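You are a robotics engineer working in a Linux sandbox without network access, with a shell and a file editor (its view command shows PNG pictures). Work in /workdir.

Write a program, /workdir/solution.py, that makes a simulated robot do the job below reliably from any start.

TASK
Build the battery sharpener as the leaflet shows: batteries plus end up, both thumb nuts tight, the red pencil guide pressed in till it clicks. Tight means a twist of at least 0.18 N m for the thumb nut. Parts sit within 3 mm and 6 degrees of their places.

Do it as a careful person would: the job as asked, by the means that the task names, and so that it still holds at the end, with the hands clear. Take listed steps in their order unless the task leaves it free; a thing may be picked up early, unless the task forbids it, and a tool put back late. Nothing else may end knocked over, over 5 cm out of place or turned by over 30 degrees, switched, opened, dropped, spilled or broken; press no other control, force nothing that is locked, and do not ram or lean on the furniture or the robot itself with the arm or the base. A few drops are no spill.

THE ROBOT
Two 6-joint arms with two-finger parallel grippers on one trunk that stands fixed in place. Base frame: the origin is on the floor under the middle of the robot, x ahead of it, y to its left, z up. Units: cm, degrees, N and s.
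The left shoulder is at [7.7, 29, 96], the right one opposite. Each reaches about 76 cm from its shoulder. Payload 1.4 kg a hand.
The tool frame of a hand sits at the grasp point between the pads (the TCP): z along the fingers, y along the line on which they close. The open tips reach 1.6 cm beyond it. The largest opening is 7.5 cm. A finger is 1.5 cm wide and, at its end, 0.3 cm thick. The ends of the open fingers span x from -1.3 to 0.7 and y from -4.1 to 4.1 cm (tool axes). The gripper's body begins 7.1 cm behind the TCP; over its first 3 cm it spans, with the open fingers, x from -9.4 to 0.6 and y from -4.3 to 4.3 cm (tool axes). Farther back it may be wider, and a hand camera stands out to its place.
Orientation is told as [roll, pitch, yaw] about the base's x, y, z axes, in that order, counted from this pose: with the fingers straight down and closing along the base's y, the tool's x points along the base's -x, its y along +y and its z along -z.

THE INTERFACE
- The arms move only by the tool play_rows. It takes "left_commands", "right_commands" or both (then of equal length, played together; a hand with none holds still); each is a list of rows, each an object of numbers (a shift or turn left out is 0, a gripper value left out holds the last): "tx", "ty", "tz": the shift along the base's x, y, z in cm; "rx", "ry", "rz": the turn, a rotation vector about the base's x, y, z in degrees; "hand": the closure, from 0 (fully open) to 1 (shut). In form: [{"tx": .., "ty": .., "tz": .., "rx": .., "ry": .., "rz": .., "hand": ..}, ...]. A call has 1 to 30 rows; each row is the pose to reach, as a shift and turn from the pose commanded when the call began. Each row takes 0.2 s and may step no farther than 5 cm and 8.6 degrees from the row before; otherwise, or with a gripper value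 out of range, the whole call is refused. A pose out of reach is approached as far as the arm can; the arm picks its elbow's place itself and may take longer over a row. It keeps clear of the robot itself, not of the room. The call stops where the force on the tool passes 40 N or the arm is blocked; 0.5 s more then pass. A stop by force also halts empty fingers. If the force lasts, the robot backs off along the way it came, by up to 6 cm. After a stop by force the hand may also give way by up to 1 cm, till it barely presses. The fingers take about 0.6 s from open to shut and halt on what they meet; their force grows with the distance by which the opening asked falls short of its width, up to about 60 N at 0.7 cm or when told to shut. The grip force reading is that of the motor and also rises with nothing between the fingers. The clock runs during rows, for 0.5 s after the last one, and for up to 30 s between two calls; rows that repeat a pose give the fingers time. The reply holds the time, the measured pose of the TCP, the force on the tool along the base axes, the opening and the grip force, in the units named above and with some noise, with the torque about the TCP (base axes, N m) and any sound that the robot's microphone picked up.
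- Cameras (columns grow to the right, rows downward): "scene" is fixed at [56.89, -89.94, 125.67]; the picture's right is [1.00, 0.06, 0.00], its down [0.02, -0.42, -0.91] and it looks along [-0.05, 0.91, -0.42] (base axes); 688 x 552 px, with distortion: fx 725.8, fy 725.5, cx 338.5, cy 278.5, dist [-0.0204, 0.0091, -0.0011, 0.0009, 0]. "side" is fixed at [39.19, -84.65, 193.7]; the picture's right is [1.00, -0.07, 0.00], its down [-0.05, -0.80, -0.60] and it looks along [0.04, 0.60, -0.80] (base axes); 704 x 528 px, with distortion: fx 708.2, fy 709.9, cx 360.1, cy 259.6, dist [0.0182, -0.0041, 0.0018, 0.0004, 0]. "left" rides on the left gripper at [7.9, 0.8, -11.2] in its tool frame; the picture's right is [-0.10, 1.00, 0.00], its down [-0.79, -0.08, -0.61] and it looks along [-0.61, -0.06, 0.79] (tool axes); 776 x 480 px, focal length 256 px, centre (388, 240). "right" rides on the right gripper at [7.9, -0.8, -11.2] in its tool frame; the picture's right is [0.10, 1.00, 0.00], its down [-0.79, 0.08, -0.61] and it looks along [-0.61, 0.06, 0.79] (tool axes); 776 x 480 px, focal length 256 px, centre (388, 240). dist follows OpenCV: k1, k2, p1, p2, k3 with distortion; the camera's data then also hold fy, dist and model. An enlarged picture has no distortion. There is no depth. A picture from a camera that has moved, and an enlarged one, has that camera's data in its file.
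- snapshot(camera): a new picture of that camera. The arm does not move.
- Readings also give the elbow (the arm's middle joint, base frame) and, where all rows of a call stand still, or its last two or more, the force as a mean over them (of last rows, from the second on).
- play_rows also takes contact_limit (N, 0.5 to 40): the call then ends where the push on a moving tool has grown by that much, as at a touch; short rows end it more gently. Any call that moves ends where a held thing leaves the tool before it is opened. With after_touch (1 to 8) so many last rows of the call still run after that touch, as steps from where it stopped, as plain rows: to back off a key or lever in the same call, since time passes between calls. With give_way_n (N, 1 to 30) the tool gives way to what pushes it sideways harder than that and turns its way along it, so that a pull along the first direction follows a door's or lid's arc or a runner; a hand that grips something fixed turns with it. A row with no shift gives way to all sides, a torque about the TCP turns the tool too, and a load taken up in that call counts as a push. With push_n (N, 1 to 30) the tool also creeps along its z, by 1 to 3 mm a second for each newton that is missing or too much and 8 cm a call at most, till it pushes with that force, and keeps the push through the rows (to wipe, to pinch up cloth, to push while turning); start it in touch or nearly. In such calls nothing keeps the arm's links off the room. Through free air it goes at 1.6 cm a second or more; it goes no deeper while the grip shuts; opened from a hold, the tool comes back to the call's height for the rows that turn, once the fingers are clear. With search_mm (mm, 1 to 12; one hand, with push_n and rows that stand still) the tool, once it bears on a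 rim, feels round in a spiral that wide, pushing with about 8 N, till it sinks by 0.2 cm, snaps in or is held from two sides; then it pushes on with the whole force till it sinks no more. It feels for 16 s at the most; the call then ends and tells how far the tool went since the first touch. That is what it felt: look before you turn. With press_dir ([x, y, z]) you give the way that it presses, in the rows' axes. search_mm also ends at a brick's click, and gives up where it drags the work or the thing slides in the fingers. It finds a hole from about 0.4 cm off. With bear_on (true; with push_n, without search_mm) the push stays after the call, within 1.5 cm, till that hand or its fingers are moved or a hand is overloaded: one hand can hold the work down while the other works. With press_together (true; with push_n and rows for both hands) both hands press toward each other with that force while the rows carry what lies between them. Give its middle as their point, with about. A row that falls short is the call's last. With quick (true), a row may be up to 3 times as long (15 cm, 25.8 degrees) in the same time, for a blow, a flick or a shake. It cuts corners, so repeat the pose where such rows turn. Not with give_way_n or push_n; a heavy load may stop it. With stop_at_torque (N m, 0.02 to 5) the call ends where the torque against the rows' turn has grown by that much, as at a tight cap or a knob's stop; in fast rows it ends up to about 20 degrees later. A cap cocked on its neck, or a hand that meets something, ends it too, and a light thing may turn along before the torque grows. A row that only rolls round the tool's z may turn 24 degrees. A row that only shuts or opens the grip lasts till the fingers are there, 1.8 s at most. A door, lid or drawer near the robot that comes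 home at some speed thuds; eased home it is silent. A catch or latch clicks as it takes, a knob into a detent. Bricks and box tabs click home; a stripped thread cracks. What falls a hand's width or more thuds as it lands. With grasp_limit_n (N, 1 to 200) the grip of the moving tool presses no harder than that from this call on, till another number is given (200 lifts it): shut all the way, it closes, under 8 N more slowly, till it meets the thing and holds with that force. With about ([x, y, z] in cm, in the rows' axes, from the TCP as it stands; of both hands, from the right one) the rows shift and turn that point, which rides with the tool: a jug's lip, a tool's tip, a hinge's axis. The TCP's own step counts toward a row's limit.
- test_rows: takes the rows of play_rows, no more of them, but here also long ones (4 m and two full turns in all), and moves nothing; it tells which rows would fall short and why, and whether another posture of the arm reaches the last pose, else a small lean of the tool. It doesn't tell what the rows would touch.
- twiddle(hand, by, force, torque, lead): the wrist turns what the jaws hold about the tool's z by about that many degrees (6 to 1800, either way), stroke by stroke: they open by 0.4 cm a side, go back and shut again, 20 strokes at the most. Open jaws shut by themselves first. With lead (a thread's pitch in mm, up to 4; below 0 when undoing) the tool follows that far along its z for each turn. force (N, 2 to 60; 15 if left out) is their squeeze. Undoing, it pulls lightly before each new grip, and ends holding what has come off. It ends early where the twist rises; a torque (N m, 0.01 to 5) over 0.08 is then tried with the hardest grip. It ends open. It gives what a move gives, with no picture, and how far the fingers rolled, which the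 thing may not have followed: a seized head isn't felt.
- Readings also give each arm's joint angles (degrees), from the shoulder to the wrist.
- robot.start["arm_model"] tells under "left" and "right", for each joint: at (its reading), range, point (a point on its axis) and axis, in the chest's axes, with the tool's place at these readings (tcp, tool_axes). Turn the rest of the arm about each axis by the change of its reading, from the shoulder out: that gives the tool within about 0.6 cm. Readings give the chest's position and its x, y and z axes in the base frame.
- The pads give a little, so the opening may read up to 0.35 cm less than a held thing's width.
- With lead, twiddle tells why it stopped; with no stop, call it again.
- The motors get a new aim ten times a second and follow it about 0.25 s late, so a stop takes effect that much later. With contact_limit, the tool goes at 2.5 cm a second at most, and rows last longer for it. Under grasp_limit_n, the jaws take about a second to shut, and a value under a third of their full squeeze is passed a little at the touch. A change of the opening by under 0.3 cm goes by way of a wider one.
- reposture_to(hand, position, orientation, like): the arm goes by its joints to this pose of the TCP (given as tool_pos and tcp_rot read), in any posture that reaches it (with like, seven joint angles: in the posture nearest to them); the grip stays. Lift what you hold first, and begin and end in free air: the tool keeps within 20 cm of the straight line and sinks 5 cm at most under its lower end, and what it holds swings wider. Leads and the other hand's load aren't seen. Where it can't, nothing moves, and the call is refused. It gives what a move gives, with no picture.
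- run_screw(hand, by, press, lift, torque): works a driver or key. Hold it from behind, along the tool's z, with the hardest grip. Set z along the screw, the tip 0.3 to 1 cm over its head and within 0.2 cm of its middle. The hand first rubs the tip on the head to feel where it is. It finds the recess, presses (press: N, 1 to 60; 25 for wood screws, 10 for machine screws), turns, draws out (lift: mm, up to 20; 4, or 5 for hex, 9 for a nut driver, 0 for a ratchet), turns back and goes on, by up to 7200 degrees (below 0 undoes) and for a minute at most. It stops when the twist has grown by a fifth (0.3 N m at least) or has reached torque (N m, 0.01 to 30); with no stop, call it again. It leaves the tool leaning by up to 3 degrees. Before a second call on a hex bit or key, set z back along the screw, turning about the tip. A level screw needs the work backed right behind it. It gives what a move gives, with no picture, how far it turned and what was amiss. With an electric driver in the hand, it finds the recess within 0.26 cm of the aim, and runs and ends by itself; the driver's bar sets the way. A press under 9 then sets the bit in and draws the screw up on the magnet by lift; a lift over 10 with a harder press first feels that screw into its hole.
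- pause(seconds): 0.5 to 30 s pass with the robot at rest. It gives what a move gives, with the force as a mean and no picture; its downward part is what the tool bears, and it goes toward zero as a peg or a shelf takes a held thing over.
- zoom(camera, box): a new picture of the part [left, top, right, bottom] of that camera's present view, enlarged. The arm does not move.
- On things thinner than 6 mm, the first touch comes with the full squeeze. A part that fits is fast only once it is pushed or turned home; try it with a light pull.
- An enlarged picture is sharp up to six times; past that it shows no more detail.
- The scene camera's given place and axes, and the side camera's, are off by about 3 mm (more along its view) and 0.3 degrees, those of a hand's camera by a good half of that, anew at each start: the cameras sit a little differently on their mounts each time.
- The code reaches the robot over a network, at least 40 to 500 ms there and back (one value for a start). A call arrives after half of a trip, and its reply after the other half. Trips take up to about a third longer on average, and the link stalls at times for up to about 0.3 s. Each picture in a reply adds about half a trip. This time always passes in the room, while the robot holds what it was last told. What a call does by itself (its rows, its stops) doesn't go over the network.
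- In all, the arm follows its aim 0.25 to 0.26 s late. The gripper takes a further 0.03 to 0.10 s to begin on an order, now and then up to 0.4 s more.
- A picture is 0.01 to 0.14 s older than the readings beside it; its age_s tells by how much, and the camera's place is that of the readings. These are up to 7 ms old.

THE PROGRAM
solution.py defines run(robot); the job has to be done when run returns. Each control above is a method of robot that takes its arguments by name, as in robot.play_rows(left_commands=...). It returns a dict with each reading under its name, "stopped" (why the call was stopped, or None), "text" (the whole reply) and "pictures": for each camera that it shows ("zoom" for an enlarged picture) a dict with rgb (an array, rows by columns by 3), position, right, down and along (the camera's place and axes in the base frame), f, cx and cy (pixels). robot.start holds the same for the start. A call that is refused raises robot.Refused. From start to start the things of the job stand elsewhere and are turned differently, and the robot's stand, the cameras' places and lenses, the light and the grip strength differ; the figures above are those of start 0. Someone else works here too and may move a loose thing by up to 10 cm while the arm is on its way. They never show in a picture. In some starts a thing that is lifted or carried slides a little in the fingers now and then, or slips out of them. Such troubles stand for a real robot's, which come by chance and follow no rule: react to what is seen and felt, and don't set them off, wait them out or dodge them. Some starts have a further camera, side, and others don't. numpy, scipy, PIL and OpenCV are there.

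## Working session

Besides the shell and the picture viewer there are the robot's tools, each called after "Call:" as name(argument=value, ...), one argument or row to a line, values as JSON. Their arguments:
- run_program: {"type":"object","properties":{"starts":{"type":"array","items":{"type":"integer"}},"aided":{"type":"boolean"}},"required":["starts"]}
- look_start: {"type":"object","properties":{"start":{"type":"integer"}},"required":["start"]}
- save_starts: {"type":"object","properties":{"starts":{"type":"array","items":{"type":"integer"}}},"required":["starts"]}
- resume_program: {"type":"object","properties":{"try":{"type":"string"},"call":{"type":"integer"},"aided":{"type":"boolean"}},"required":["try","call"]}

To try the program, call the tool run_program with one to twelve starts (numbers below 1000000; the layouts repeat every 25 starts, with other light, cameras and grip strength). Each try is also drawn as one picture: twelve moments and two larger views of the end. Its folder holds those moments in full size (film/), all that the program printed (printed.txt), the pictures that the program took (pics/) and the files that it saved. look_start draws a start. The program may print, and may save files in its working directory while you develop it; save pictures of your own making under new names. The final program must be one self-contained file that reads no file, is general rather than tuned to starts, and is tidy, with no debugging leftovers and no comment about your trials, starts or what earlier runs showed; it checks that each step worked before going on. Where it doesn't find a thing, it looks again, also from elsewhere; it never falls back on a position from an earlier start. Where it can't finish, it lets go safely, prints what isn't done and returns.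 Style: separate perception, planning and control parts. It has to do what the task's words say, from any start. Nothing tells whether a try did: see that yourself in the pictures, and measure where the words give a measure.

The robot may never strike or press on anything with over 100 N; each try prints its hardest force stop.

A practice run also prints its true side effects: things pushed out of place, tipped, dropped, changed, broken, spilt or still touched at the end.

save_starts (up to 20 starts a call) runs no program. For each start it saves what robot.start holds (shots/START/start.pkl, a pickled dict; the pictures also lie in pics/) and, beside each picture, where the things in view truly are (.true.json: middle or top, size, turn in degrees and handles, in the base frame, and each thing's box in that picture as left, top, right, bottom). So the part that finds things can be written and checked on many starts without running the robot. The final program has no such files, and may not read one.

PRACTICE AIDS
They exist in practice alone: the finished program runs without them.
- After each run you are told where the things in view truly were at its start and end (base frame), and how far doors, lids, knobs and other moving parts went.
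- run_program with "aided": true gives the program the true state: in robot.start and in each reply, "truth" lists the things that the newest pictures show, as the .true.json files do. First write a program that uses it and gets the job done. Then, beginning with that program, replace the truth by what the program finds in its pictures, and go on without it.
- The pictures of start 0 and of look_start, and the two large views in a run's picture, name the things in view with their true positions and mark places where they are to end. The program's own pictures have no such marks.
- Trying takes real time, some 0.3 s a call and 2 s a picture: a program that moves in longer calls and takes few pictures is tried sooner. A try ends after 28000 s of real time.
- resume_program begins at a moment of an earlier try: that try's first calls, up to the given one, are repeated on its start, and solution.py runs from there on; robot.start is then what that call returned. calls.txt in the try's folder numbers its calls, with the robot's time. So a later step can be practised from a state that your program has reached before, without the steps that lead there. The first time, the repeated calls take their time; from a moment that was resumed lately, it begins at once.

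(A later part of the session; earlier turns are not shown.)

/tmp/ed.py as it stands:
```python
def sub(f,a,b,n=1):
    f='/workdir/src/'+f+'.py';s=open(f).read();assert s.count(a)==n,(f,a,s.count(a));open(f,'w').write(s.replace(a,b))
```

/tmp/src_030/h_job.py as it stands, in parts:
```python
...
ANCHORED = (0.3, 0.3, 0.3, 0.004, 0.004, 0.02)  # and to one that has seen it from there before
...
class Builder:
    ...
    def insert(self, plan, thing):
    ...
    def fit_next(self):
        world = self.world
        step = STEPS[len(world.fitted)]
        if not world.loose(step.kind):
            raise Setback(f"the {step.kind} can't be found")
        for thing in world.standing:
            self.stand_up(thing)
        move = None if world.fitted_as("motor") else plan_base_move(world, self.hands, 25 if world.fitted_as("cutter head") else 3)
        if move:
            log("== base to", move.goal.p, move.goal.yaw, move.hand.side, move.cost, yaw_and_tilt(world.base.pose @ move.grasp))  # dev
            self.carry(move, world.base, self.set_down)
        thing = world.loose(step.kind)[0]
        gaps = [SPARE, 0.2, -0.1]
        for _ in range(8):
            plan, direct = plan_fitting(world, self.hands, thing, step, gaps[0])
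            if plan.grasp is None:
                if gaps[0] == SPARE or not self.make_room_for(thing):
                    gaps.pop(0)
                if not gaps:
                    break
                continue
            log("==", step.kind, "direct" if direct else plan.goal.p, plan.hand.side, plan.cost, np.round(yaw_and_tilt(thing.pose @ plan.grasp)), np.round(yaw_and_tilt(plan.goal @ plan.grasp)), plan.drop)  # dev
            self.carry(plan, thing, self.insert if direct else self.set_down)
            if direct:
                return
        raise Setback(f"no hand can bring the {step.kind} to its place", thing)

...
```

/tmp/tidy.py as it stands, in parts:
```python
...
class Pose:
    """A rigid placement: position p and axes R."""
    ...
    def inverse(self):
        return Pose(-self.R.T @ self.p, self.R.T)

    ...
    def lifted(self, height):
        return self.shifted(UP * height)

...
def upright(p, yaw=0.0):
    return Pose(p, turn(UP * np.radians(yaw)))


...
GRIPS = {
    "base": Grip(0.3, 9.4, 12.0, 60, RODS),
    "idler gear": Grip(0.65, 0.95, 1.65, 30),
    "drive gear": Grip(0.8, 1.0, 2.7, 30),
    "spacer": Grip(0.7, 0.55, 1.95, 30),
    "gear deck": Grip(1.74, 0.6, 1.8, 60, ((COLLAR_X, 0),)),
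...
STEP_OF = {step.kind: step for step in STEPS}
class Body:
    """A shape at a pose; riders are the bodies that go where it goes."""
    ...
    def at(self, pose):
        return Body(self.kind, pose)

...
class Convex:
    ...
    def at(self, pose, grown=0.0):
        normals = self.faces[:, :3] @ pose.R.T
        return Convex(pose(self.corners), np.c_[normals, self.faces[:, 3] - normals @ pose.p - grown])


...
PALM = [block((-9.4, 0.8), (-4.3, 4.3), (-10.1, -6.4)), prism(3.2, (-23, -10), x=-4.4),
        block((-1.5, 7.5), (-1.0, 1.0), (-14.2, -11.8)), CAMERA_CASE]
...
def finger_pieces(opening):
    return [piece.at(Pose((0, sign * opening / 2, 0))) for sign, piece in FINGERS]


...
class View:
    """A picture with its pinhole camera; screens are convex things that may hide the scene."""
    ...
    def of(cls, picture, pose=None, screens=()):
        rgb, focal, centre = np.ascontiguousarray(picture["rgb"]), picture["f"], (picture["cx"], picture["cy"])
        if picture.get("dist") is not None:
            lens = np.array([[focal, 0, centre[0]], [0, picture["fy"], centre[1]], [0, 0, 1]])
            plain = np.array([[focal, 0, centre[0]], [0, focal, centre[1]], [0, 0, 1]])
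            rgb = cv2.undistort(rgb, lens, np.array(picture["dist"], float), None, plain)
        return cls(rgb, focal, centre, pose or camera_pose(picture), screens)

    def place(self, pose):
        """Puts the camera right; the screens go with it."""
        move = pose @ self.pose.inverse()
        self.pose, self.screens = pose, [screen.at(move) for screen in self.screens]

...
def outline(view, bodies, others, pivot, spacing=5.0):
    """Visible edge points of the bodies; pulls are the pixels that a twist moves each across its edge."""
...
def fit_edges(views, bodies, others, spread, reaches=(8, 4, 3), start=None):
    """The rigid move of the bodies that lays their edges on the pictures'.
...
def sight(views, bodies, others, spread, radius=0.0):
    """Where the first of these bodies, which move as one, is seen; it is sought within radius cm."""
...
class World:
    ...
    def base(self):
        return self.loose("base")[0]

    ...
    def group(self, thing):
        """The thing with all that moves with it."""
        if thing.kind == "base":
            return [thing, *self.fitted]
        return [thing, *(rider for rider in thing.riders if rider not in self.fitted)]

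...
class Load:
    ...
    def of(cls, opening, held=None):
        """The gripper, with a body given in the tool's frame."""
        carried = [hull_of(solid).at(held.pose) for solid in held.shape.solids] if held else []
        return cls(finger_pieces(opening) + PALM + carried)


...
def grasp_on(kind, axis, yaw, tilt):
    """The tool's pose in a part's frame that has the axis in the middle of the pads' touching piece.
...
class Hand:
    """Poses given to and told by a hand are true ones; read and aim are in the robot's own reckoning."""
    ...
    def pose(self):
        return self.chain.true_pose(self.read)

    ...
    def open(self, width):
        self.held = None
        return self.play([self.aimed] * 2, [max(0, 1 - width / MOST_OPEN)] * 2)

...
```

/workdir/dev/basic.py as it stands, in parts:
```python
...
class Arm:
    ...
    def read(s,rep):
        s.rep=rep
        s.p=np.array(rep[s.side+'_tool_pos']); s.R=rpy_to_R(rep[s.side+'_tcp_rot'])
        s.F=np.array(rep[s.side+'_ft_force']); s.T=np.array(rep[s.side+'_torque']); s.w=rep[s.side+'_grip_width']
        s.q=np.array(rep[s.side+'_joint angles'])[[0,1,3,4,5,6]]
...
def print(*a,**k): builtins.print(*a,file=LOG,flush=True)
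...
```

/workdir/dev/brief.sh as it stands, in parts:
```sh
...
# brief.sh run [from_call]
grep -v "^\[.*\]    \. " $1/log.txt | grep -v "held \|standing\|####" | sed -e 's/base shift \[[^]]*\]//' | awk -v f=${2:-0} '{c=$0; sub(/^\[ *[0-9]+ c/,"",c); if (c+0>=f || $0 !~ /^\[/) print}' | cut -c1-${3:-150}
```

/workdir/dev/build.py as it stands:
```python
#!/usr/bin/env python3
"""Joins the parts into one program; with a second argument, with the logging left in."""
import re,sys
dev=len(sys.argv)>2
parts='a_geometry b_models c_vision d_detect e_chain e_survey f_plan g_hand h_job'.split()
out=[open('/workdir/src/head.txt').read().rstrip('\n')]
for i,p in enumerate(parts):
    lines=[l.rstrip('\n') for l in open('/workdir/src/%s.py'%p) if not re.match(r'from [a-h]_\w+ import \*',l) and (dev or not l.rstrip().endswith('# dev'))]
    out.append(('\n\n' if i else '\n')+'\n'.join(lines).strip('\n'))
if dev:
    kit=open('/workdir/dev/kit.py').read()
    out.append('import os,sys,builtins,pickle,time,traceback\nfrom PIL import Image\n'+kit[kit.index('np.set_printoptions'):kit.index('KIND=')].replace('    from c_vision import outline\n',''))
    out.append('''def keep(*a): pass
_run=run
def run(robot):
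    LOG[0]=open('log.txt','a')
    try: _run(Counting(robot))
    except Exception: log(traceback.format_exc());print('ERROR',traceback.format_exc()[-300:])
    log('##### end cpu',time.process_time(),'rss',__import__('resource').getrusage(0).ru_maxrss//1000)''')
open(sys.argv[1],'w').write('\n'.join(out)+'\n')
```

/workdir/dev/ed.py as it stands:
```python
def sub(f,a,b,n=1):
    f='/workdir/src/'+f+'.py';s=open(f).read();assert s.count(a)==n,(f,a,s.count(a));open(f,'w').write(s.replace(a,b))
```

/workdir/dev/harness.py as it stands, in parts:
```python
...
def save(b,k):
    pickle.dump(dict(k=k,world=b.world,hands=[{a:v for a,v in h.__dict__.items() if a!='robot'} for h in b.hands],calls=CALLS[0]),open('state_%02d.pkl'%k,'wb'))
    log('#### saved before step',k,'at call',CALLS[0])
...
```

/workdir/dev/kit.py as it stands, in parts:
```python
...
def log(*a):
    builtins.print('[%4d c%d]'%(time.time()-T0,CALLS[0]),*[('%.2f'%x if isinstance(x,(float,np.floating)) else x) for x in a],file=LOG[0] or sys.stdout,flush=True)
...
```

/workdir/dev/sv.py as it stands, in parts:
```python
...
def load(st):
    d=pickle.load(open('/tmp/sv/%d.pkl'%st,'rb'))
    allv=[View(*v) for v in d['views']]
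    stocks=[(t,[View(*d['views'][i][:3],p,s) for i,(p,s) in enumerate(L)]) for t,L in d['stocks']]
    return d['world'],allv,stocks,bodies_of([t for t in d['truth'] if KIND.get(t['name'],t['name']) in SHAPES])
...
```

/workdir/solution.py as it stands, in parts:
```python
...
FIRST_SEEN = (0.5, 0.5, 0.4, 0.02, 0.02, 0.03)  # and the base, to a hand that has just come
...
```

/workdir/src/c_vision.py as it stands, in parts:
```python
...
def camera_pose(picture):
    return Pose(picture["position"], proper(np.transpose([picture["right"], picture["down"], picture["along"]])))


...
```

```bash
cd /workdir; cat > dev/hoodset.py <<'E'
"""Collects the views of the held hood over the base from a run, each posed on the hood."""
from kit import *
from h_job import *
import re
run=sys.argv[1];L=open(run+'/log.txt').read().split('\n')
i=next(k for k,l in enumerate(L) if '== hood direct' in l)
m=re.search(r'direct (\w+) \S+ \[.*?\] \[(.*?)\]',L[i]);side=m.group(1);yaw,tilt=map(float,m.group(2).split())
b=[l for l in L[:i] if '== base to' in l]
if b:
    m=re.search(r'to \[(.*?)\] (\S+)',b[-1]);base=upright(np.array(m.group(1).split(),float),float(m.group(2)))
else:
    w=[l for l in L if 'WORLD' in l][0];m=re.search(r"\('base', (.*?), (.*?), (.*?)\)",w);base=upright([float(m.group(1)),float(m.group(2)),float(w.split('WORLD')[1].split()[0])],float(m.group(3)))
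st=pickle.load(open('/workdir/shots/0/start.pkl','rb'))
class R: start=st
mount=Hand(R,side,None).told_mount
grasp=grasp_on('hood',GRIPS['hood'].axes[0],yaw-base.yaw,tilt)
def pic(f):
    d=json.load(open(f));d['rgb']=np.array(Image.open(f.replace('.json','.png')).convert('RGB'));return d
fs=sorted(glob.glob(run+'/pics/*_zoom.json'),key=lambda f:int(os.path.basename(f).split('_')[0]))
J=[json.load(open(f)) for f in fs];N=[int(os.path.basename(f).split('_')[0]) for f in fs]
fixed=[np.linalg.norm(np.array(j['position'])-base.p)>70 for j in J]
out=[]
for k in range(2,len(fs)):
    if fixed[k] and not fixed[k-1] and not fixed[k-2] and N[k]-N[k-2]==2 and N[k]>300:
        far=[View.of(pic(fs[k]))]+([View.of(pic(fs[k+1]))] if k+1<len(fs) and fixed[k+1] and N[k+1]==N[k]+1 else [])
        s=max((sight(far[:1],[Body('hood',base.lifted(1.6+h))],[],(.6,.6,.6,.01,.01,.03),1.5) for h in (1,3,10)),key=lambda s:s.quality)
        if s.quality<.65: continue
        H=Body('hood',s.pose)
        for v in far[1:]:
            t=sight([v],[H],[],(.6,.6,.6,.01,.01,.01),1.5);v.place(H.pose@t.pose.inverse()@v.pose)
        tool=H.pose@grasp;scr=[p.at(tool,.08) for p in finger_pieces(3.5)+PALM[:2]]
        wide,close=[View.of(pic(fs[k-d]),tool@mount,scr) for d in (2,1)]
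        t=sight([close],[H],[],(.5,.5,.5,.05,.05,.05),1.0);t=sight([close],[H.at(t.pose)],[],(.5,.5,.5,.05,.05,.05),.5)
        if t.quality<.55: print(N[k],'bad',t.quality);continue
        for v in (wide,close): v.place(H.pose@t.pose.inverse()@v.pose)
        print(N[k],'%.2f %.2f'%(s.quality,t.quality),(base.inverse()@H.pose).p-[0,0,1.6],len(far))
        out.append((N[k],H.pose,[(v.rgb,v.focal,v.centre,v.pose,v.screens) for v in (wide,close,*far)]))
        if len(out)>=int(sys.argv[2]): break
os.makedirs('/tmp/hood',exist_ok=True);pickle.dump((base,out),open('/tmp/hood/%s.pkl'%os.path.basename(run),'wb'))
E
cd dev; (python3 hoodset.py ../runs/030_start57 26 > /tmp/a.txt 2>&1 &  python3 hoodset.py ../runs/030_start55 26 > /tmp/b.txt 2>&1; wait); paste /tmp/a.txt /tmp/b.txt
```

```text
653 0.76 0.82 [ 0.4  -0.3  11.32] 1	657 0.73 0.83 [-0.04  0.01 10.93] 1
657 0.77 0.82 [ 0.15 -0.15 11.06] 1	661 0.73 0.82 [-0.2  -0.26 10.27] 1
661 0.75 0.83 [-0.54 -0.47 10.71] 1	665 0.74 0.82 [-0.22 -0.32 10.35] 1
666 0.78 0.82 [ 0.14 -0.41 10.91] 1	669 0.73 0.83 [-0.15 -0.25 10.45] 1
670 0.77 0.82 [ 0.07 -0.53  9.53] 1	674 0.73 0.82 [-0.22 -0.36  9.14] 1
674 0.72 0.84 [ 0.26 -0.47  3.08] 1	678 0.71 0.84 [ 0.13 -0.38  2.42] 1
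677 0.73 0.83 [ 0.23 -0.47  3.08] 1	681 0.71 0.85 [ 0.14 -0.38  2.42] 1
681 0.69 0.84 [ 0.44 -0.27  2.8 ] 1	685 0.71 0.82 [ 1.16 -0.08  2.77] 1
685 0.72 0.83 [ 0.34 -0.26  2.91] 1	689 0.70 0.84 [ 0.2  -0.09  2.34] 1
689 0.71 0.84 [ 0.92 -0.34  3.03] 1	693 0.70 0.84 [ 0.28 -0.02  2.44] 1
693 0.69 0.84 [-0.18 -0.37  1.76] 1	697 0.71 0.84 [ 0.29 -0.18  2.36] 1
696 0.69 0.83 [-0.2  -0.38  1.74] 1	701 0.69 0.84 [ 0.3  -0.25  1.51] 1
700 0.69 0.84 [ 0.14 -0.39  2.03] 1	704 0.69 0.84 [ 0.31 -0.25  1.52] 1
704 0.70 0.85 [ 0.14 -0.34  1.91] 1	708 0.71 0.83 [ 0.58 -0.21  1.68] 1
708 0.70 0.84 [ 0.17 -0.44  1.96] 1	712 0.70 0.83 [ 0.56 -0.22  1.84] 1
712 0.69 0.83 [ 0.19 -0.22  1.45] 1	716 0.71 0.83 [ 0.6  -0.21  1.7 ] 1
728 0.70 0.83 [ 0.01 -0.49  1.35] 1	720 0.70 0.84 [ 0.58 -0.12  1.7 ] 1
733 0.73 0.84 [ 0.75 -0.75 11.26] 1	724 0.70 0.84 [ 0.63 -0.09  1.15] 1
737 0.77 0.84 [ 0.13 -0.49 10.91] 1	740 0.71 0.84 [ 0.61 -0.2   1.14] 1
741 0.76 0.84 [ 0.15 -0.36 10.74] 1	745 0.72 0.84 [ 1.26 -0.39 11.02] 1
746 0.78 0.83 [ 0.22 -0.39 10.86] 1	749 0.71 0.84 [ 0.21 -0.41 10.38] 1
750 0.77 0.83 [ 0.18 -0.3   9.79] 1	753 0.69 0.84 [-0.07 -0.21 10.4 ] 1
754 0.69 0.82 [-0.26 -0.24  2.71] 1	758 0.72 0.84 [-0.23 -0.24 10.25] 1
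757 0.69 0.83 [-0.24 -0.23  2.72] 1	762 0.72 0.84 [-0.1  -0.3  10.39] 1
761 0.68 0.82 [-0.16 -0.39  2.84] 1	766 0.71 0.84 [-0.09 -0.34  9.29] 1
765 0.70 0.82 [ 0.6  -0.4   2.95] 1	770 0.71 0.83 [ 0.12 -0.31  2.39] 1
```

```bash
cd /workdir/dev; cat > /tmp/scan.py <<'E'
import sys;sys.path.insert(0,'/workdir/dev')
from kit import *
from h_job import *
base,out=pickle.load(open('/tmp/hood/%s.pkl'%sys.argv[1],'rb'))
for n,H,vs in out:
    if str(n) not in sys.argv[2:]: continue
    views=[View(*v) for v in vs];hood=Body('hood',H)
    h=H.p[2]-base.p[2]
    ims=[]
    for dx in (-.9,-.6,-.3,0,.3,.6,.9):
        best=None
        for dz in (-.6,-.3,0,.3,.6):
            B=upright(H.p,H.yaw)@Pose((dx,0,-h+dz+.45*dx));fr=[Body('base',B),Body('gear deck',B@Pose(STEP_OF['gear deck'].seat))]
            s=sight(views,fr,[hood],ANCHORED)
            if best is None or s.quality>best.quality: best=s
        B=best.pose;fr=[Body('base',B),Body('gear deck',B@Pose(STEP_OF['gear deck'].seat))]
        qs=[sight([v],fr,[hood],(.01,)*3+(.0002,)*3) for v in views]
        print(n,dx,'q %.2f'%best.quality,best.count,'off',(B.inverse()@H).p-[0,0,1.6],[(round(q.quality,2),q.count) for q in qs])
        if dx in (0,.6):
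            for v in (views[0],views[2]):
                l=outline(v,fr,[hood],B.p,5);im=(255*(v.rgb/255)**.6).astype(np.uint8);k=2
                im=cv2.resize(im,None,fx=k,fy=k,interpolation=cv2.INTER_CUBIC)
                for u,w in np.rint((l.pixels+.5)*k-.5).astype(int): im[w,u]=(255,255,0)
                c=(l.pixels.min(0)+l.pixels.max(0))/2*k;x,y=np.clip(c-(380,190),0,v.size*k-(760,380)).astype(int)
                im=im[y:y+380,x:x+760];ims.append(im if v is views[2] else im[::-1,::-1])
    Image.fromarray(np.vstack([np.hstack(ims[:2]),np.hstack(ims[2:])])).save('/tmp/m.png')
E
python3 /tmp/scan.py 030_start55 678 701; python3 /tmp/scan.py 030_start57 674 693
```

```text
678 -0.9 q 0.61 497 off [ 0.86 -0.06  3.33] [(0.56, 92), (0.55, 93), (0.66, 311)]
678 -0.6 q 0.62 500 off [ 0.91 -0.06  3.34] [(0.55, 95), (0.56, 95), (0.66, 310)]
678 -0.3 q 0.63 353 off [ 0.38 -0.07  2.14] [(0.89, 54), (0.89, 54), (0.5, 244)]
678 0 q 0.68 430 off [-0.21 -0.15  2.8 ] [(0.67, 59), (0.66, 59), (0.68, 312)]
678 0.3 q 0.68 430 off [-0.21 -0.15  2.8 ] [(0.68, 59), (0.66, 59), (0.68, 312)]
678 0.6 q 0.69 430 off [-0.21 -0.15  2.8 ] [(0.68, 59), (0.67, 59), (0.68, 312)]
678 0.9 q 0.69 430 off [-0.21 -0.15  2.8 ] [(0.68, 59), (0.67, 59), (0.68, 312)]
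701 -0.9 q 0.63 345 off [0.74 0.04 1.3 ] [(0.76, 66), (0.74, 66), (0.57, 211)]
701 -0.6 q 0.67 364 off [-0.08 -0.03  1.87] [(0.63, 58), (0.66, 58), (0.68, 248)]
701 -0.3 q 0.68 364 off [-0.08 -0.03  1.87] [(0.63, 58), (0.65, 58), (0.69, 248)]
701 0 q 0.68 361 off [-0.5  -0.05  1.54] [(0.79, 61), (0.76, 61), (0.63, 245)]
701 0.3 q 0.70 369 off [-0.66 -0.05  1.55] [(0.77, 61), (0.8, 61), (0.69, 247)]
701 0.6 q 0.70 369 off [-0.67 -0.05  1.55] [(0.77, 61), (0.8, 61), (0.68, 247)]
701 0.9 q 0.74 370 off [-0.73 -0.04  1.53] [(0.77, 61), (0.78, 61), (0.73, 248)]
674 -0.9 q 0.65 513 off [ 0.34 -0.05  3.23] [(0.61, 87), (0.59, 87), (0.68, 341)]
674 -0.6 q 0.65 511 off [ 0.35 -0.05  3.23] [(0.6, 87), (0.6, 87), (0.68, 341)]
674 -0.3 q 0.67 499 off [ 0.29 -0.07  3.15] [(0.57, 54), (0.48, 62), (0.68, 341)]
674 0 q 0.69 443 off [-0.11 -0.13  2.87] [(0.87, 54), (0.86, 54), (0.66, 335)]
674 0.3 q 0.69 454 off [-0.34 -0.13  2.85] [(0.76, 56), (0.76, 56), (0.66, 342)]
674 0.6 q 0.70 455 off [-0.42 -0.12  2.85] [(0.78, 56), (0.77, 56), (0.68, 343)]
674 0.9 q 0.70 455 off [-0.42 -0.12  2.84] [(0.78, 56), (0.77, 56), (0.68, 343)]
693 -0.9 q 0.71 353 off [-0.02  0.04  1.87] [(0.74, 52), (0.7, 52), (0.7, 249)]
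693 -0.6 q 0.72 357 off [-0.46 -0.01  1.61] [(0.82, 55), (0.82, 55), (0.71, 250)]
693 -0.3 q 0.72 353 off [-0.02  0.04  1.87] [(0.74, 52), (0.71, 52), (0.7, 249)]
693 0 q 0.74 360 off [-0.48 -0.01  1.61] [(0.82, 55), (0.82, 55), (0.71, 250)]
693 0.3 q 0.74 360 off [-0.5  -0.01  1.61] [(0.8, 55), (0.8, 55), (0.71, 250)]
693 0.6 q 0.74 360 off [-0.51 -0.01  1.61] [(0.8, 55), (0.8, 55), (0.71, 250)]
693 0.9 q 0.73 360 off [-0.51 -0.01  1.61] [(0.8, 55), (0.8, 55), (0.72, 250)]
```

View /tmp/m.png

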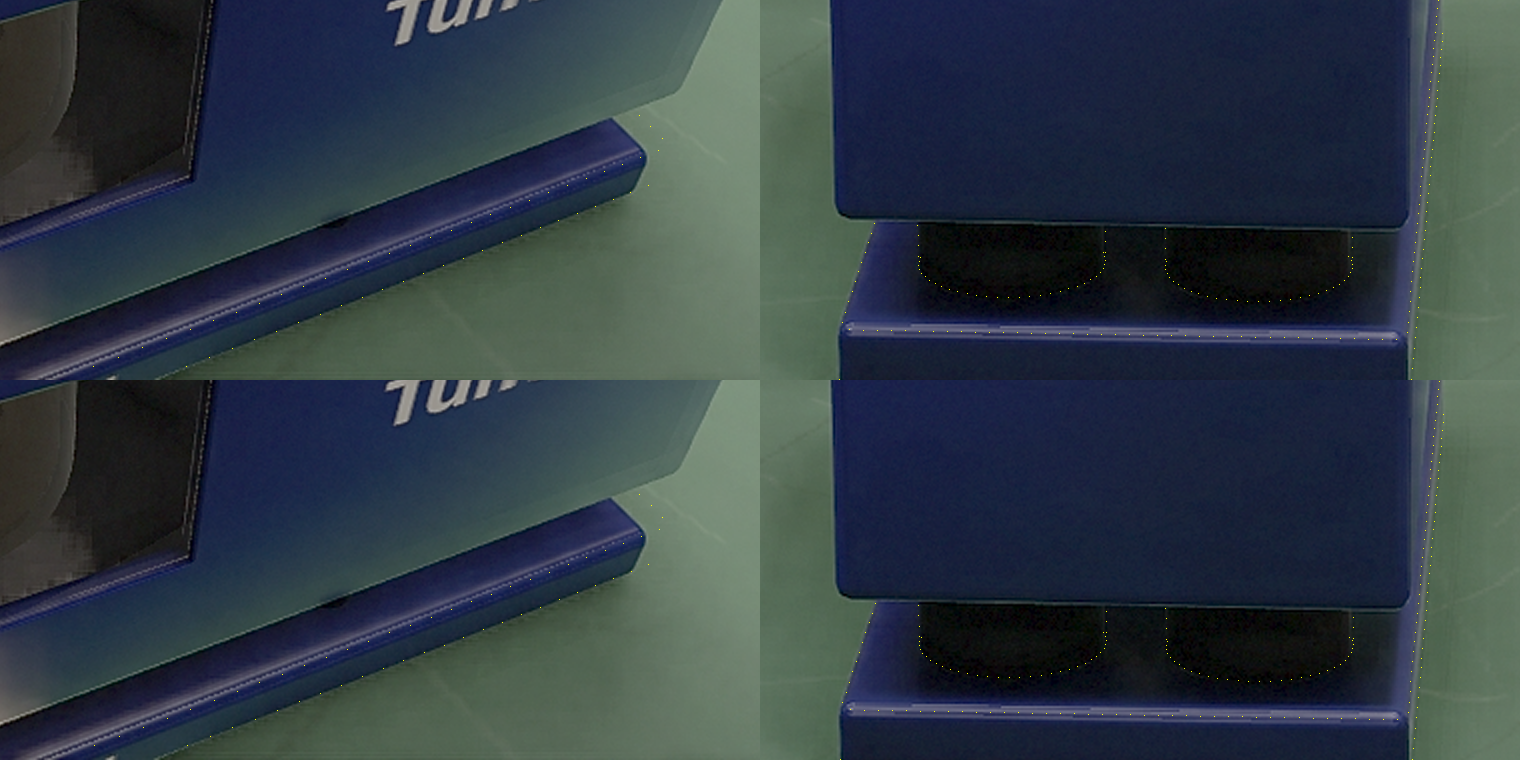

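```bash
cd /workdir/dev; ( for r in 030_start50 030_start53 030_start70 028_start22 028_start24 026_start17; do python3 hoodset.py ../runs/$r 14 | wc -l; done & for r in 030_start51 030_start56 030_start71 026_start13 026_start14 026_start19; do python3 hoodset.py ../runs/$r 14 | wc -l; done; wait ) 2>&1 | tr '\n' ' '
python3 - <<'E'
from ed import sub
sub('c_vision','def fit_edges(views, bodies, others, spread, reaches=(8, 4, 3), start=None):','def fit_edges(views, bodies, others, spread, reaches=(8, 4, 3), start=None, play=SHARP):',1)
sub('c_vision','information. Each model edge may be a little off by itself.','information. Each model edge may be off by itself, by about play cm.',1)
sub('c_vision','np.hypot(0.25, 0.004 * np.concatenate','np.hypot(0.25, play * np.concatenate',1)
sub('c_vision','Fit = namedtuple("Fit", "move information quality count")\n','Fit = namedtuple("Fit", "move information quality count")\nSHARP, ROUNDED = 0.004, 0.06  # how far such an edge may seem off its place\n',1)
sub('c_vision','def sight(views, bodies, others, spread, radius=0.0):','def sight(views, bodies, others, spread, radius=0.0, play=SHARP):',1)
sub('c_vision','    fit = max((fit_edges(views, bodies, others, spread, reaches, start) for start, reaches in starts), key=lambda f: f.quality)\n    pose','    fit = max((fit_edges(views, bodies, others, spread, reaches, start, play) for start, reaches in starts),\n              key=lambda one: one.quality)\n    pose',1)
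E
cat > hoodtest.py <<'E'
from kit import *
from h_job import *
import re
def logged(run):
    L=open('/workdir/runs/%s/log.txt'%run).read().split('\n');i=next(k for k,l in enumerate(L) if '== hood direct' in l);o=[]
    for l in L[i:]:
        m=re.search(r'frame q (\S+) (\d+) shift \[(.*?)\]',l)
        if m: fr=np.array(m.group(3).split(),float)
        m=re.search(r'OFF \[(.*?)\] lean (\S+) yaw (\S+)',l)
        if m: o.append((np.array(m.group(1).split(),float),float(m.group(3)),fr))
    return o
V=eval(sys.argv[1])
for run in sys.argv[2:]:
    base,out=pickle.load(open('/tmp/hood/%s.pkl'%run,'rb'));print('==',run)
    for (n,H,vs),(off,yaw,fr) in zip(out,logged(run)):
        if not 1.1<off[2]<4 or abs(H.p[2]-base.p[2]-1.6-off[2])>1: continue
        views=[View(*v) for v in vs];hood=Body('hood',H)
        B=upright(H.p,H.yaw-yaw)@Pose(-off-[0,0,1.6]);A=upright(B.p-fr[:3],B.yaw-fr[5])
        o=lambda P:'%5.2f %5.2f %4.2f'%tuple((P.inverse()@H).p-[0,0,1.6])
        F=[Body('base',A),Body('gear deck',A@Pose(STEP_OF['gear deck'].seat))]
        res=[o(sight(views[:k],F,[hood],(s,s,s,.004,.004,.02),r,p).pose) for s,r,p,k in V]
        print(n,'log',o(B),'anchor',o(A),'|',' | '.join(res))
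E
python3 hoodtest.py "[(.3,.8,.03,3),(.3,.8,.06,3),(.15,.8,.06,3),(.15,0,.06,3),(.15,.8,.1,3)]" 030_start55 030_start57
```

```text
7 14 14 14 11 0 0 0 14 0 0 0 == 030_start55
678 log -0.26 -0.14 2.81 anchor -0.24 -0.20 2.83 | -0.25 -0.15 2.81 | -0.27 -0.15 2.81 | -0.27 -0.15 2.82 | -0.29 -0.14 2.80 | -0.33 -0.14 2.80
681 log -0.89 -0.20 2.52 anchor -0.23 -0.21 2.83 | -0.24 -0.15 2.81 | -0.26 -0.15 2.82 | -0.26 -0.15 2.82 | -0.27 -0.15 2.82 | -0.32 -0.14 2.80
685 log  0.86  0.03 3.12 anchor  0.77  0.15 3.19 |  0.85  0.06 3.12 |  0.84  0.10 3.17 |  0.84  0.10 3.16 |  0.84  0.10 3.16 |  0.84  0.13 3.23
689 log -0.11  0.13 2.85 anchor -0.11  0.10 2.77 | -0.14  0.12 2.81 | -0.15  0.09 2.74 | -0.14  0.09 2.75 | -0.16  0.12 2.83 | -0.15  0.13 2.82
693 log -0.05  0.16 2.91 anchor -0.05  0.16 2.85 | -0.07  0.16 2.90 | -0.07  0.17 2.91 | -0.07  0.17 2.91 | -0.07  0.17 2.91 | -0.05  0.22 2.87
697 log -0.62  0.02 2.45 anchor -0.07  0.01 2.77 | -0.08  0.04 2.67 | -0.10  0.06 2.71 | -0.10  0.06 2.71 | -0.12  0.07 2.73 | -0.09  0.07 2.74
701 log -0.72 -0.05 1.56 anchor -0.09 -0.11 1.91 | -0.18 -0.07 1.78 | -0.13 -0.00 1.86 | -0.12 -0.01 1.88 | -0.12 -0.01 1.87 | -0.14 -0.00 1.87
704 log -0.72 -0.05 1.57 anchor -0.09 -0.11 1.92 | -0.68 -0.04 1.56 | -0.13 -0.01 1.89 | -0.13 -0.01 1.90 | -0.13  0.00 1.87 | -0.14  0.00 1.88
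708 log -0.28 -0.01 1.80 anchor  0.33 -0.06 2.12 |  0.25 -0.04 1.99 |  0.21  0.04 2.10 |  0.22  0.04 2.10 |  0.22  0.04 2.10 |  0.21  0.04 2.10
712 log -0.28 -0.01 1.97 anchor  0.41 -0.09 2.27 |  0.21 -0.01 2.10 |  0.23  0.03 2.25 |  0.24  0.03 2.26 |  0.24  0.03 2.26 |  0.25  0.04 2.26
716 log -0.26 -0.01 1.80 anchor  0.43 -0.12 2.12 |  0.26 -0.03 2.00 |  0.23  0.04 2.10 |  0.24  0.04 2.11 |  0.25  0.03 2.10 |  0.25  0.04 2.12
720 log -0.24  0.05 1.88 anchor  0.50 -0.06 2.14 |  0.25  0.04 2.04 |  0.23  0.09 2.10 |  0.25  0.09 2.11 |  0.25  0.09 2.11 |  0.29  0.12 2.15
724 log -0.20  0.07 1.35 anchor  0.49 -0.09 1.44 |  0.28  0.04 1.50 |  0.29  0.05 1.51 |  0.30  0.04 1.51 |  0.30  0.04 1.51 |  0.32  0.05 1.52
740 log  0.22 -0.02 1.44 anchor  0.44 -0.16 1.42 |  0.20  0.00 1.43 |  0.14  0.07 1.48 |  0.20  0.01 1.45 |  0.20  0.01 1.45 |  0.16  0.07 1.51
770 log -0.74 -0.10 2.60 anchor -0.24 -0.06 2.85 | -0.20 -0.08 2.80 | -0.20 -0.07 2.82 | -0.22 -0.07 2.85 | -0.19 -0.06 2.86 | -0.18 -0.06 2.87
== 030_start57
674 log -0.11 -0.13 2.87 anchor -0.17 -0.13 3.04 | -0.10 -0.13 2.93 | -0.11 -0.13 2.95 | -0.11 -0.13 2.95 | -0.11 -0.12 2.96 | -0.10 -0.09 3.01
677 log -0.59 -0.11 2.82 anchor -0.15 -0.13 3.05 | -0.11 -0.13 2.94 | -0.12 -0.12 2.95 | -0.12 -0.12 2.95 | -0.12 -0.12 2.96 | -0.12 -0.12 2.96
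681 log  0.64  0.14 2.90 anchor  0.61  0.06 2.88 |  0.60  0.11 2.88 |  0.59  0.11 2.89 |  0.58  0.12 2.88 |  0.58  0.12 2.89 |  0.56  0.14 2.96
685 log -0.05  0.08 2.67 anchor -0.11  0.01 2.84 | -0.07  0.08 2.76 | -0.08  0.08 2.78 | -0.08  0.08 2.77 | -0.07  0.08 2.77 | -0.08  0.09 2.82
689 log  0.04 -0.03 2.66 anchor -0.05 -0.06 2.84 |  0.04 -0.04 2.72 |  0.06 -0.03 2.73 |  0.05 -0.04 2.74 |  0.05 -0.04 2.74 |  0.10 -0.03 2.76
693 log -0.52 -0.01 1.61 anchor -0.07 -0.06 1.83 | -0.09 -0.02 1.76 | -0.06  0.03 1.82 | -0.06  0.02 1.82 | -0.06  0.02 1.82 | -0.07  0.05 1.88
696 log -0.53 -0.01 1.60 anchor -0.09 -0.06 1.81 | -0.10 -0.02 1.76 | -0.05  0.02 1.84 | -0.05  0.02 1.84 | -0.05  0.02 1.84 | -0.11  0.04 1.89
700 log -0.45 -0.02 1.86 anchor  0.24 -0.05 2.11 |  0.26 -0.03 2.03 |  0.27  0.03 2.14 |  0.27  0.03 2.14 |  0.27  0.04 2.15 |  0.24  0.03 2.16
704 log -0.20  0.03 1.76 anchor  0.44 -0.09 2.01 |  0.28  0.02 1.91 |  0.27  0.03 1.94 |  0.30  0.03 1.93 |  0.30  0.03 1.93 |  0.31  0.08 2.03
708 log -0.09 -0.07 1.78 anchor  0.52 -0.20 2.05 |  0.29 -0.10 1.95 |  0.30 -0.06 2.03 |  0.32 -0.10 1.98 |  0.32 -0.10 1.98 |  0.29 -0.04 2.07
712 log -0.17  0.15 1.26 anchor  0.47 -0.05 1.44 |  0.29  0.12 1.46 |  0.30  0.18 1.59 |  0.30  0.20 1.56 |  0.38 -0.07 1.52 |  0.29  0.21 1.56
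728 log -0.13 -0.14 1.27 anchor  0.43 -0.32 1.36 |  0.16 -0.15 1.37 |  0.16 -0.15 1.39 |  0.17 -0.14 1.40 |  0.19 -0.16 1.40 |  0.20 -0.14 1.42
754 log -0.09  0.15 2.85 anchor -0.04  0.03 2.80 | -0.09  0.15 2.85 | -0.08  0.14 2.86 | -0.08  0.14 2.87 | -0.08  0.14 2.86 | -0.08  0.14 2.87
757 log -0.08  0.09 2.64 anchor -0.08  0.03 2.78 | -0.08  0.15 2.85 | -0.07  0.15 2.87 | -0.08  0.15 2.86 | -0.08  0.15 2.86 | -0.09  0.15 2.87
761 log -0.63 -0.05 2.68 anchor  0.11 -0.17 2.89 | -0.07 -0.03 2.90 | -0.06 -0.01 2.93 | -0.05 -0.01 2.93 | -0.05 -0.01 2.93 | -0.07 -0.01 2.93
765 log  0.66 -0.08 2.86 anchor  0.74 -0.18 3.00 |  0.74 -0.02 3.01 |  0.73 -0.02 3.01 |  0.73 -0.02 3.01 |  0.73 -0.02 3.01 |  0.70 -0.02 3.05
```

```bash
cd /workdir/dev; ls -la /tmp/hood | awk '{print $5,$9}' | tr '\n' ' '; echo; python3 hoodtest.py "[(.3,.8,.004,3),(.3,.8,.06,3),(.15,.8,.06,3),(.15,.8,.06,4)]" 030_start50 030_start51 030_start53 030_start56 030_start70 030_start71; ls ../runs/028_start22/pics | wc -l;  ls ../runs/028_start22/pics | tail -5; df -h /workdir | tail -1
```

```text
  4096 . 4096 .. 318 026_start13.pkl 318 026_start14.pkl 318 026_start17.pkl 318 026_start19.pkl 318 028_start22.pkl 318 028_start24.pkl 47280014 030_start50.pkl 23640202 030_start51.pkl 47280014 030_start53.pkl 87805406 030_start55.pkl 47280014 030_start56.pkl 87805406 030_start57.pkl 47280014 030_start70.pkl 37148666 030_start71.pkl 
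== 030_start50
609 log -0.22 -0.06 2.85 anchor -0.15 -0.05 3.05 | -0.21 -0.06 2.85 | -0.18 -0.03 2.90 | -0.18 -0.03 2.90 | -0.18 -0.03 2.90
612 log -0.14 -0.05 2.85 anchor -0.15 -0.04 3.04 | -0.13 -0.05 2.86 | -0.12 -0.01 2.93 | -0.12 -0.01 2.93 | -0.12 -0.01 2.93
616 log  0.15 -0.17 2.71 anchor  0.09 -0.11 2.99 |  0.25 -0.09 2.92 |  0.18 -0.15 2.84 |  0.12 -0.16 2.85 |  0.12 -0.16 2.85
620 log  0.08  0.09 2.83 anchor  0.04  0.08 3.00 |  0.08  0.06 2.89 |  0.03  0.11 2.91 |  0.03  0.11 2.91 |  0.03  0.11 2.91
624 log  0.23  0.27 2.88 anchor  0.04  0.22 2.97 |  0.23  0.26 2.88 |  0.21  0.24 2.87 |  0.21  0.25 2.89 |  0.21  0.25 2.89
628 log -0.22 -0.23 2.66 anchor -0.31 -0.18 2.84 | -0.22 -0.23 2.66 | -0.21 -0.19 2.72 | -0.14 -0.14 2.76 | -0.14 -0.14 2.76
632 log -0.70 -0.37 1.62 anchor -0.35 -0.20 1.91 | -0.36 -0.24 1.73 | -0.41 -0.24 1.91 | -0.41 -0.24 1.91 | -0.41 -0.24 1.91
635 log -0.32 -0.24 1.77 anchor -0.37 -0.23 1.90 | -0.32 -0.27 1.87 | -0.43 -0.24 1.94 | -0.42 -0.25 1.96 | -0.42 -0.25 1.96
639 log  0.09  0.08 1.92 anchor  0.02  0.10 1.96 |  0.15  0.09 1.87 |  0.16  0.07 1.91 |  0.09  0.02 1.86 |  0.09  0.02 1.86
643 log -0.07 -0.10 1.77 anchor -0.11 -0.01 1.91 | -0.04 -0.06 1.76 | -0.22 -0.21 1.76 | -0.22 -0.18 1.69 | -0.22 -0.18 1.69
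== 030_start51
== 030_start53
615 log  0.23 -0.09 2.76 anchor  0.20 -0.15 2.85 |  0.26 -0.10 2.78 |  0.23 -0.07 2.74 |  0.23 -0.07 2.74 |  0.23 -0.07 2.74
618 log  0.27 -0.10 2.79 anchor  0.21 -0.15 2.85 |  0.26 -0.10 2.78 |  0.23 -0.07 2.74 |  0.23 -0.07 2.75 |  0.23 -0.07 2.75
622 log -0.11  0.23 2.78 anchor -0.15  0.15 2.87 | -0.08  0.20 2.80 | -0.09  0.18 2.81 | -0.09  0.18 2.81 | -0.09  0.18 2.81
626 log  0.06 -0.23 2.83 anchor  0.05 -0.27 2.88 |  0.06 -0.23 2.83 |  0.03 -0.21 2.81 |  0.03 -0.21 2.82 |  0.03 -0.21 2.82
630 log -0.07  0.11 2.85 anchor -0.10  0.03 2.89 | -0.05  0.11 2.83 | -0.07  0.13 2.82 | -0.07  0.13 2.82 | -0.07  0.13 2.82
634 log  0.01  0.03 2.75 anchor -0.05 -0.05 2.83 |  0.02  0.03 2.74 |  0.01  0.05 2.73 |  0.01  0.05 2.73 |  0.01  0.05 2.73
638 log  0.08  0.01 1.65 anchor  0.00 -0.05 1.71 |  0.07  0.01 1.64 |  0.07  0.05 1.64 |  0.07  0.05 1.65 |  0.07  0.05 1.65
641 log  0.06  0.01 1.63 anchor  0.00 -0.05 1.70 |  0.08  0.01 1.64 |  0.07  0.05 1.63 |  0.07  0.05 1.64 |  0.07  0.05 1.64
645 log -0.05  0.11 1.92 anchor -0.09  0.03 2.01 | -0.05  0.09 1.95 | -0.05  0.13 1.95 | -0.05  0.13 1.95 | -0.05  0.13 1.95
649 log -0.08 -0.06 1.91 anchor -0.18 -0.12 1.96 | -0.08 -0.06 1.91 | -0.09 -0.02 1.91 | -0.09 -0.02 1.91 | -0.09 -0.02 1.91
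653 log  0.02 -0.03 1.96 anchor -0.06 -0.12 2.01 |  0.03 -0.04 1.96 | -0.00  0.01 1.94 |  0.00  0.01 1.95 |  0.00  0.01 1.95
== 030_start56
562 log -0.06  0.09 2.88 anchor -0.07  0.05 2.95 | -0.05  0.08 2.90 | -0.09  0.16 2.80 | -0.10  0.16 2.80 | -0.10  0.16 2.80
565 log -0.04  0.08 2.88 anchor -0.05  0.04 2.92 | -0.05  0.07 2.91 | -0.10  0.16 2.79 | -0.09  0.15 2.79 | -0.09  0.15 2.79
569 log -0.02 -0.03 2.64 anchor -0.08 -0.06 2.77 |  0.00 -0.04 2.69 | -0.03  0.04 2.64 | -0.03  0.04 2.64 | -0.03  0.04 2.64
573 log -0.02 -0.07 2.72 anchor -0.02 -0.13 2.86 | -0.01 -0.08 2.76 | -0.03 -0.02 2.74 | -0.03 -0.02 2.74 | -0.03 -0.02 2.74
577 log  0.03  0.00 2.73 anchor  0.00 -0.08 2.86 |  0.08 -0.05 2.84 |  0.00  0.06 2.76 |  0.00  0.06 2.76 |  0.00  0.06 2.76
581 log  0.18 -0.11 1.77 anchor -0.07 -0.15 1.79 |  0.01 -0.10 1.74 | -0.01 -0.00 1.71 | -0.01 -0.00 1.71 | -0.01 -0.00 1.71
584 log -0.02 -0.08 1.66 anchor -0.08 -0.14 1.78 |  0.02 -0.10 1.74 | -0.01 -0.00 1.70 | -0.02 -0.00 1.70 | -0.02 -0.00 1.70
588 log  0.15  0.11 1.99 anchor  0.10  0.04 2.10 |  0.16  0.11 2.01 |  0.13  0.19 2.00 |  0.13  0.19 2.01 |  0.13  0.19 2.01
592 log -0.07  0.09 1.79 anchor -0.14  0.03 1.96 | -0.01  0.05 1.89 | -0.08  0.15 1.83 | -0.08  0.16 1.83 | -0.08  0.16 1.83
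596 log -0.02  0.10 1.90 anchor -0.05 -0.00 2.10 |  0.04  0.07 1.99 | -0.01  0.16 1.96 | -0.01  0.15 1.97 | -0.01  0.15 1.97
== 030_start70
657 log  0.18 -0.20 2.76 anchor  0.02 -0.20 2.75 |  0.17 -0.20 2.77 |  0.14 -0.16 2.74 |  0.14 -0.16 2.74 |  0.14 -0.16 2.74
660 log  0.16 -0.20 2.75 anchor  0.02 -0.21 2.75 |  0.16 -0.21 2.77 |  0.14 -0.17 2.72 |  0.13 -0.17 2.73 |  0.13 -0.17 2.73
664 log -0.13  0.08 2.80 anchor -0.16  0.06 2.81 | -0.13  0.07 2.81 | -0.12  0.11 2.78 | -0.12  0.11 2.78 | -0.12  0.11 2.78
668 log -0.06 -0.04 2.78 anchor -0.05 -0.04 2.80 | -0.05 -0.05 2.79 | -0.06 -0.00 2.75 | -0.06 -0.01 2.75 | -0.06 -0.01 2.75
672 log  0.04 -0.08 1.52 anchor  0.02 -0.10 1.58 |  0.04 -0.09 1.52 |  0.03 -0.06 1.53 |  0.03 -0.06 1.53 |  0.03 -0.06 1.53
675 log  0.04 -0.08 1.53 anchor  0.01 -0.09 1.59 |  0.05 -0.09 1.53 |  0.04 -0.06 1.54 |  0.04 -0.06 1.54 |  0.04 -0.06 1.54
679 log -0.11  0.24 2.10 anchor -0.21  0.19 2.11 | -0.14  0.22 2.15 | -0.11  0.26 2.11 | -0.11  0.26 2.11 | -0.11  0.26 2.11
683 log  0.02 -0.21 1.77 anchor -0.12 -0.25 1.77 | -0.00 -0.21 1.77 | -0.01 -0.19 1.77 | -0.01 -0.19 1.77 | -0.01 -0.19 1.77
687 log -0.09  0.05 2.00 anchor -0.17 -0.01 1.99 | -0.09  0.05 2.00 | -0.04  0.08 1.98 | -0.04  0.09 1.98 | -0.04  0.09 1.98
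691 log  0.09 -0.01 1.91 anchor  0.03 -0.04 1.95 |  0.03 -0.03 1.94 |  0.07  0.02 1.92 |  0.08  0.01 1.92 |  0.08  0.01 1.92
== 030_start71
573 log  0.00  0.05 2.81 anchor -0.10 -0.01 2.87 |  0.01  0.04 2.85 |  0.00  0.05 2.92 | -0.00  0.05 2.92 | -0.00  0.05 2.92
576 log -0.00  0.05 2.82 anchor -0.10 -0.01 2.87 |  0.02  0.04 2.85 | -0.02  0.05 2.91 | -0.01  0.04 2.90 | -0.01  0.04 2.90
580 log -0.07  0.04 1.75 anchor -0.09 -0.06 1.78 | -0.14  0.01 1.86 | -0.08  0.10 1.93 | -0.09  0.10 1.92 | -0.09  0.10 1.92
583 log -0.07  0.05 1.75 anchor -0.09 -0.05 1.78 | -0.14  0.02 1.84 | -0.06  0.11 1.93 | -0.07  0.11 1.92 | -0.07  0.11 1.92
587 log  0.03 -0.07 1.76 anchor  0.01 -0.16 1.80 | -0.02 -0.10 1.86 |  0.02 -0.01 1.92 |  0.01 -0.01 1.92 |  0.01 -0.01 1.92
0
/dev/vda        252G  4.8G   77G   6% /ls: cannot access '../runs/028_start22/pics': No such file or directory
ls: cannot access '../runs/028_start22/pics': No such file or directory
```

```bash
cd /workdir/dev; python3 - <<'E'
from ed import sub
sub('c_vision','SHARP, ROUNDED = 0.004, 0.06','SHARP, ROUNDED = 0.004, 0.05',1)
sub('h_job','''        seen = sight([wide, close, *afar], frame, others, ANCHORED if self.anchor else FIRST_SEEN, 0.8)
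''','''        covered = thing.kind == "hood" and part.p[2] < world.table + 7  # only the base's rounded rim shows
        seen = sight([wide, close, *afar], frame, others, ANCHORED if self.anchor else FIRST_SEEN, 0.8,
                     ROUNDED if covered else SHARP)
''',1)
sub('h_job','''if thing.kind == "hood" and gate < step.gates[0] and height < gate + 1.2:''','''if thing.kind == "hood" and gate < step.gates[0] and height < gate + 1.2 and hand.pressing < 0.35:''',1)
E
python3 hoodtest.py "[(.3,.8,.05,3)]" 030_start55 030_start57 | cut -c1-80 | paste - - ; python3 - <<'E'
import pickle,glob
print(sorted((int(f.split('/')[-2]),'side' in pickle.load(open(f,'rb'))['pictures']) for f in glob.glob('/workdir/shots/*/start.pkl')))
E
diff <(python3 build.py /dev/stdout dev) ../solution.py | tail -20
```

```text
== 030_start55	678 log -0.26 -0.14 2.81 anchor -0.24 -0.20 2.83 | -0.26 -0.15 2.82
681 log -0.89 -0.20 2.52 anchor -0.23 -0.21 2.83 | -0.26 -0.15 2.82	685 log  0.86  0.03 3.12 anchor  0.77  0.15 3.19 |  0.85  0.09 3.15
689 log -0.11  0.13 2.85 anchor -0.11  0.10 2.77 | -0.15  0.09 2.74	693 log -0.05  0.16 2.91 anchor -0.05  0.16 2.85 | -0.07  0.17 2.91
697 log -0.62  0.02 2.45 anchor -0.07  0.01 2.77 | -0.11  0.06 2.73	701 log -0.72 -0.05 1.56 anchor -0.09 -0.11 1.91 | -0.12 -0.01 1.88
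704 log -0.72 -0.05 1.57 anchor -0.09 -0.11 1.92 | -0.13  0.00 1.86	708 log -0.28 -0.01 1.80 anchor  0.33 -0.06 2.12 |  0.22  0.05 2.09
712 log -0.28 -0.01 1.97 anchor  0.41 -0.09 2.27 |  0.24  0.03 2.25	716 log -0.26 -0.01 1.80 anchor  0.43 -0.12 2.12 |  0.26  0.00 2.05
720 log -0.24  0.05 1.88 anchor  0.50 -0.06 2.14 |  0.25  0.08 2.09	724 log -0.20  0.07 1.35 anchor  0.49 -0.09 1.44 |  0.29  0.05 1.51
740 log  0.22 -0.02 1.44 anchor  0.44 -0.16 1.42 |  0.15  0.03 1.45	770 log -0.74 -0.10 2.60 anchor -0.24 -0.06 2.85 | -0.20 -0.08 2.81
== 030_start57	674 log -0.11 -0.13 2.87 anchor -0.17 -0.13 3.04 | -0.12 -0.13 2.94
677 log -0.59 -0.11 2.82 anchor -0.15 -0.13 3.05 | -0.12 -0.12 2.95	681 log  0.64  0.14 2.90 anchor  0.61  0.06 2.88 |  0.59  0.12 2.87
685 log -0.05  0.08 2.67 anchor -0.11  0.01 2.84 | -0.07  0.08 2.76	689 log  0.04 -0.03 2.66 anchor -0.05 -0.06 2.84 |  0.06 -0.03 2.72
693 log -0.52 -0.01 1.61 anchor -0.07 -0.06 1.83 | -0.07  0.02 1.82	696 log -0.53 -0.01 1.60 anchor -0.09 -0.06 1.81 | -0.07  0.02 1.81
700 log -0.45 -0.02 1.86 anchor  0.24 -0.05 2.11 |  0.27 -0.01 2.06	704 log -0.20  0.03 1.76 anchor  0.44 -0.09 2.01 |  0.29  0.03 1.93
708 log -0.09 -0.07 1.78 anchor  0.52 -0.20 2.05 |  0.30 -0.10 1.97	712 log -0.17  0.15 1.26 anchor  0.47 -0.05 1.44 |  0.22  0.15 1.40
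728 log -0.13 -0.14 1.27 anchor  0.43 -0.32 1.36 |  0.16 -0.14 1.39	754 log -0.09  0.15 2.85 anchor -0.04  0.03 2.80 | -0.08  0.14 2.87
757 log -0.08  0.09 2.64 anchor -0.08  0.03 2.78 | -0.08  0.15 2.86	761 log -0.63 -0.05 2.68 anchor  0.11 -0.17 2.89 | -0.08 -0.03 2.91
765 log  0.66 -0.08 2.86 anchor  0.74 -0.18 3.00 |  0.71 -0.03 2.99	
[(0, True), (1, True), (2, True), (3, True), (4, True), (5, True), (6, True), (7, True), (8, True), (9, True), (10, True), (11, True), (12, True), (13, True), (14, True), (15, True), (16, True), (17, True), (18, True), (19, True)]
> def sight(views, bodies, others, spread, radius=0.0):
637,638c636
<     fit = max((fit_edges(views, bodies, others, spread, reaches, start, play) for start, reaches in starts),
<               key=lambda one: one.quality)
---
>     fit = max((fit_edges(views, bodies, others, spread, reaches, start) for start, reaches in starts), key=lambda f: f.quality)
2329,2331c2327
<         covered = thing.kind == "hood" and part.p[2] < world.table + 7  # only the base's rounded rim shows
<         seen = sight([wide, close, *afar], frame, others, ANCHORED if self.anchor else FIRST_SEEN, 0.8,
<                      ROUNDED if covered else SHARP)
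---
>         seen = sight([wide, close, *afar], frame, others, ANCHORED if self.anchor else FIRST_SEEN, 0.8)
2409c2405
<             if thing.kind == "hood" and gate < step.gates[0] and height < gate + 1.2 and hand.pressing < 0.35:
---
>             if thing.kind == "hood" and gate < step.gates[0] and height < gate + 1.2:
2751c2747
<     LOG[0]=open('log.txt','a')
---
>     LOG[0]=open('log.txt','a');log('cameras',list(robot.start['pictures']));robot.start['pictures'].pop('side',None);log('used',list(robot.start['pictures']))
```

```bash
cd /workdir; grep -h cameras runs/030_*/log.txt; python3 dev/build.py solution.py dev; python3 - <<'E'
s=open('/workdir/solution.py').read()
s=s.replace("    LOG[0]=open('log.txt','a')\n","    LOG[0]=open('log.txt','a');log('cameras',list(robot.start['pictures']));robot.start['pictures'].pop('side',None)\n")
open('/workdir/solution.py','w').write(s)
E
python3 -c "import solution"; rm -rf __pycache__; cp -r src /tmp/src_031
```

```text
[   0 c0] cameras ['scene', 'right', 'left', 'side']
[   0 c0] cameras ['scene', 'right', 'left', 'side']
[   0 c0] cameras ['scene', 'right', 'left', 'side']
[   0 c0] cameras ['scene', 'right', 'left', 'side']
[   0 c0] cameras ['scene', 'right', 'left', 'side']
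[   0 c0] cameras ['scene', 'right', 'left', 'side']
[   0 c0] cameras ['scene', 'right', 'left', 'side']
[   0 c0] cameras ['scene', 'right', 'left', 'side']
```

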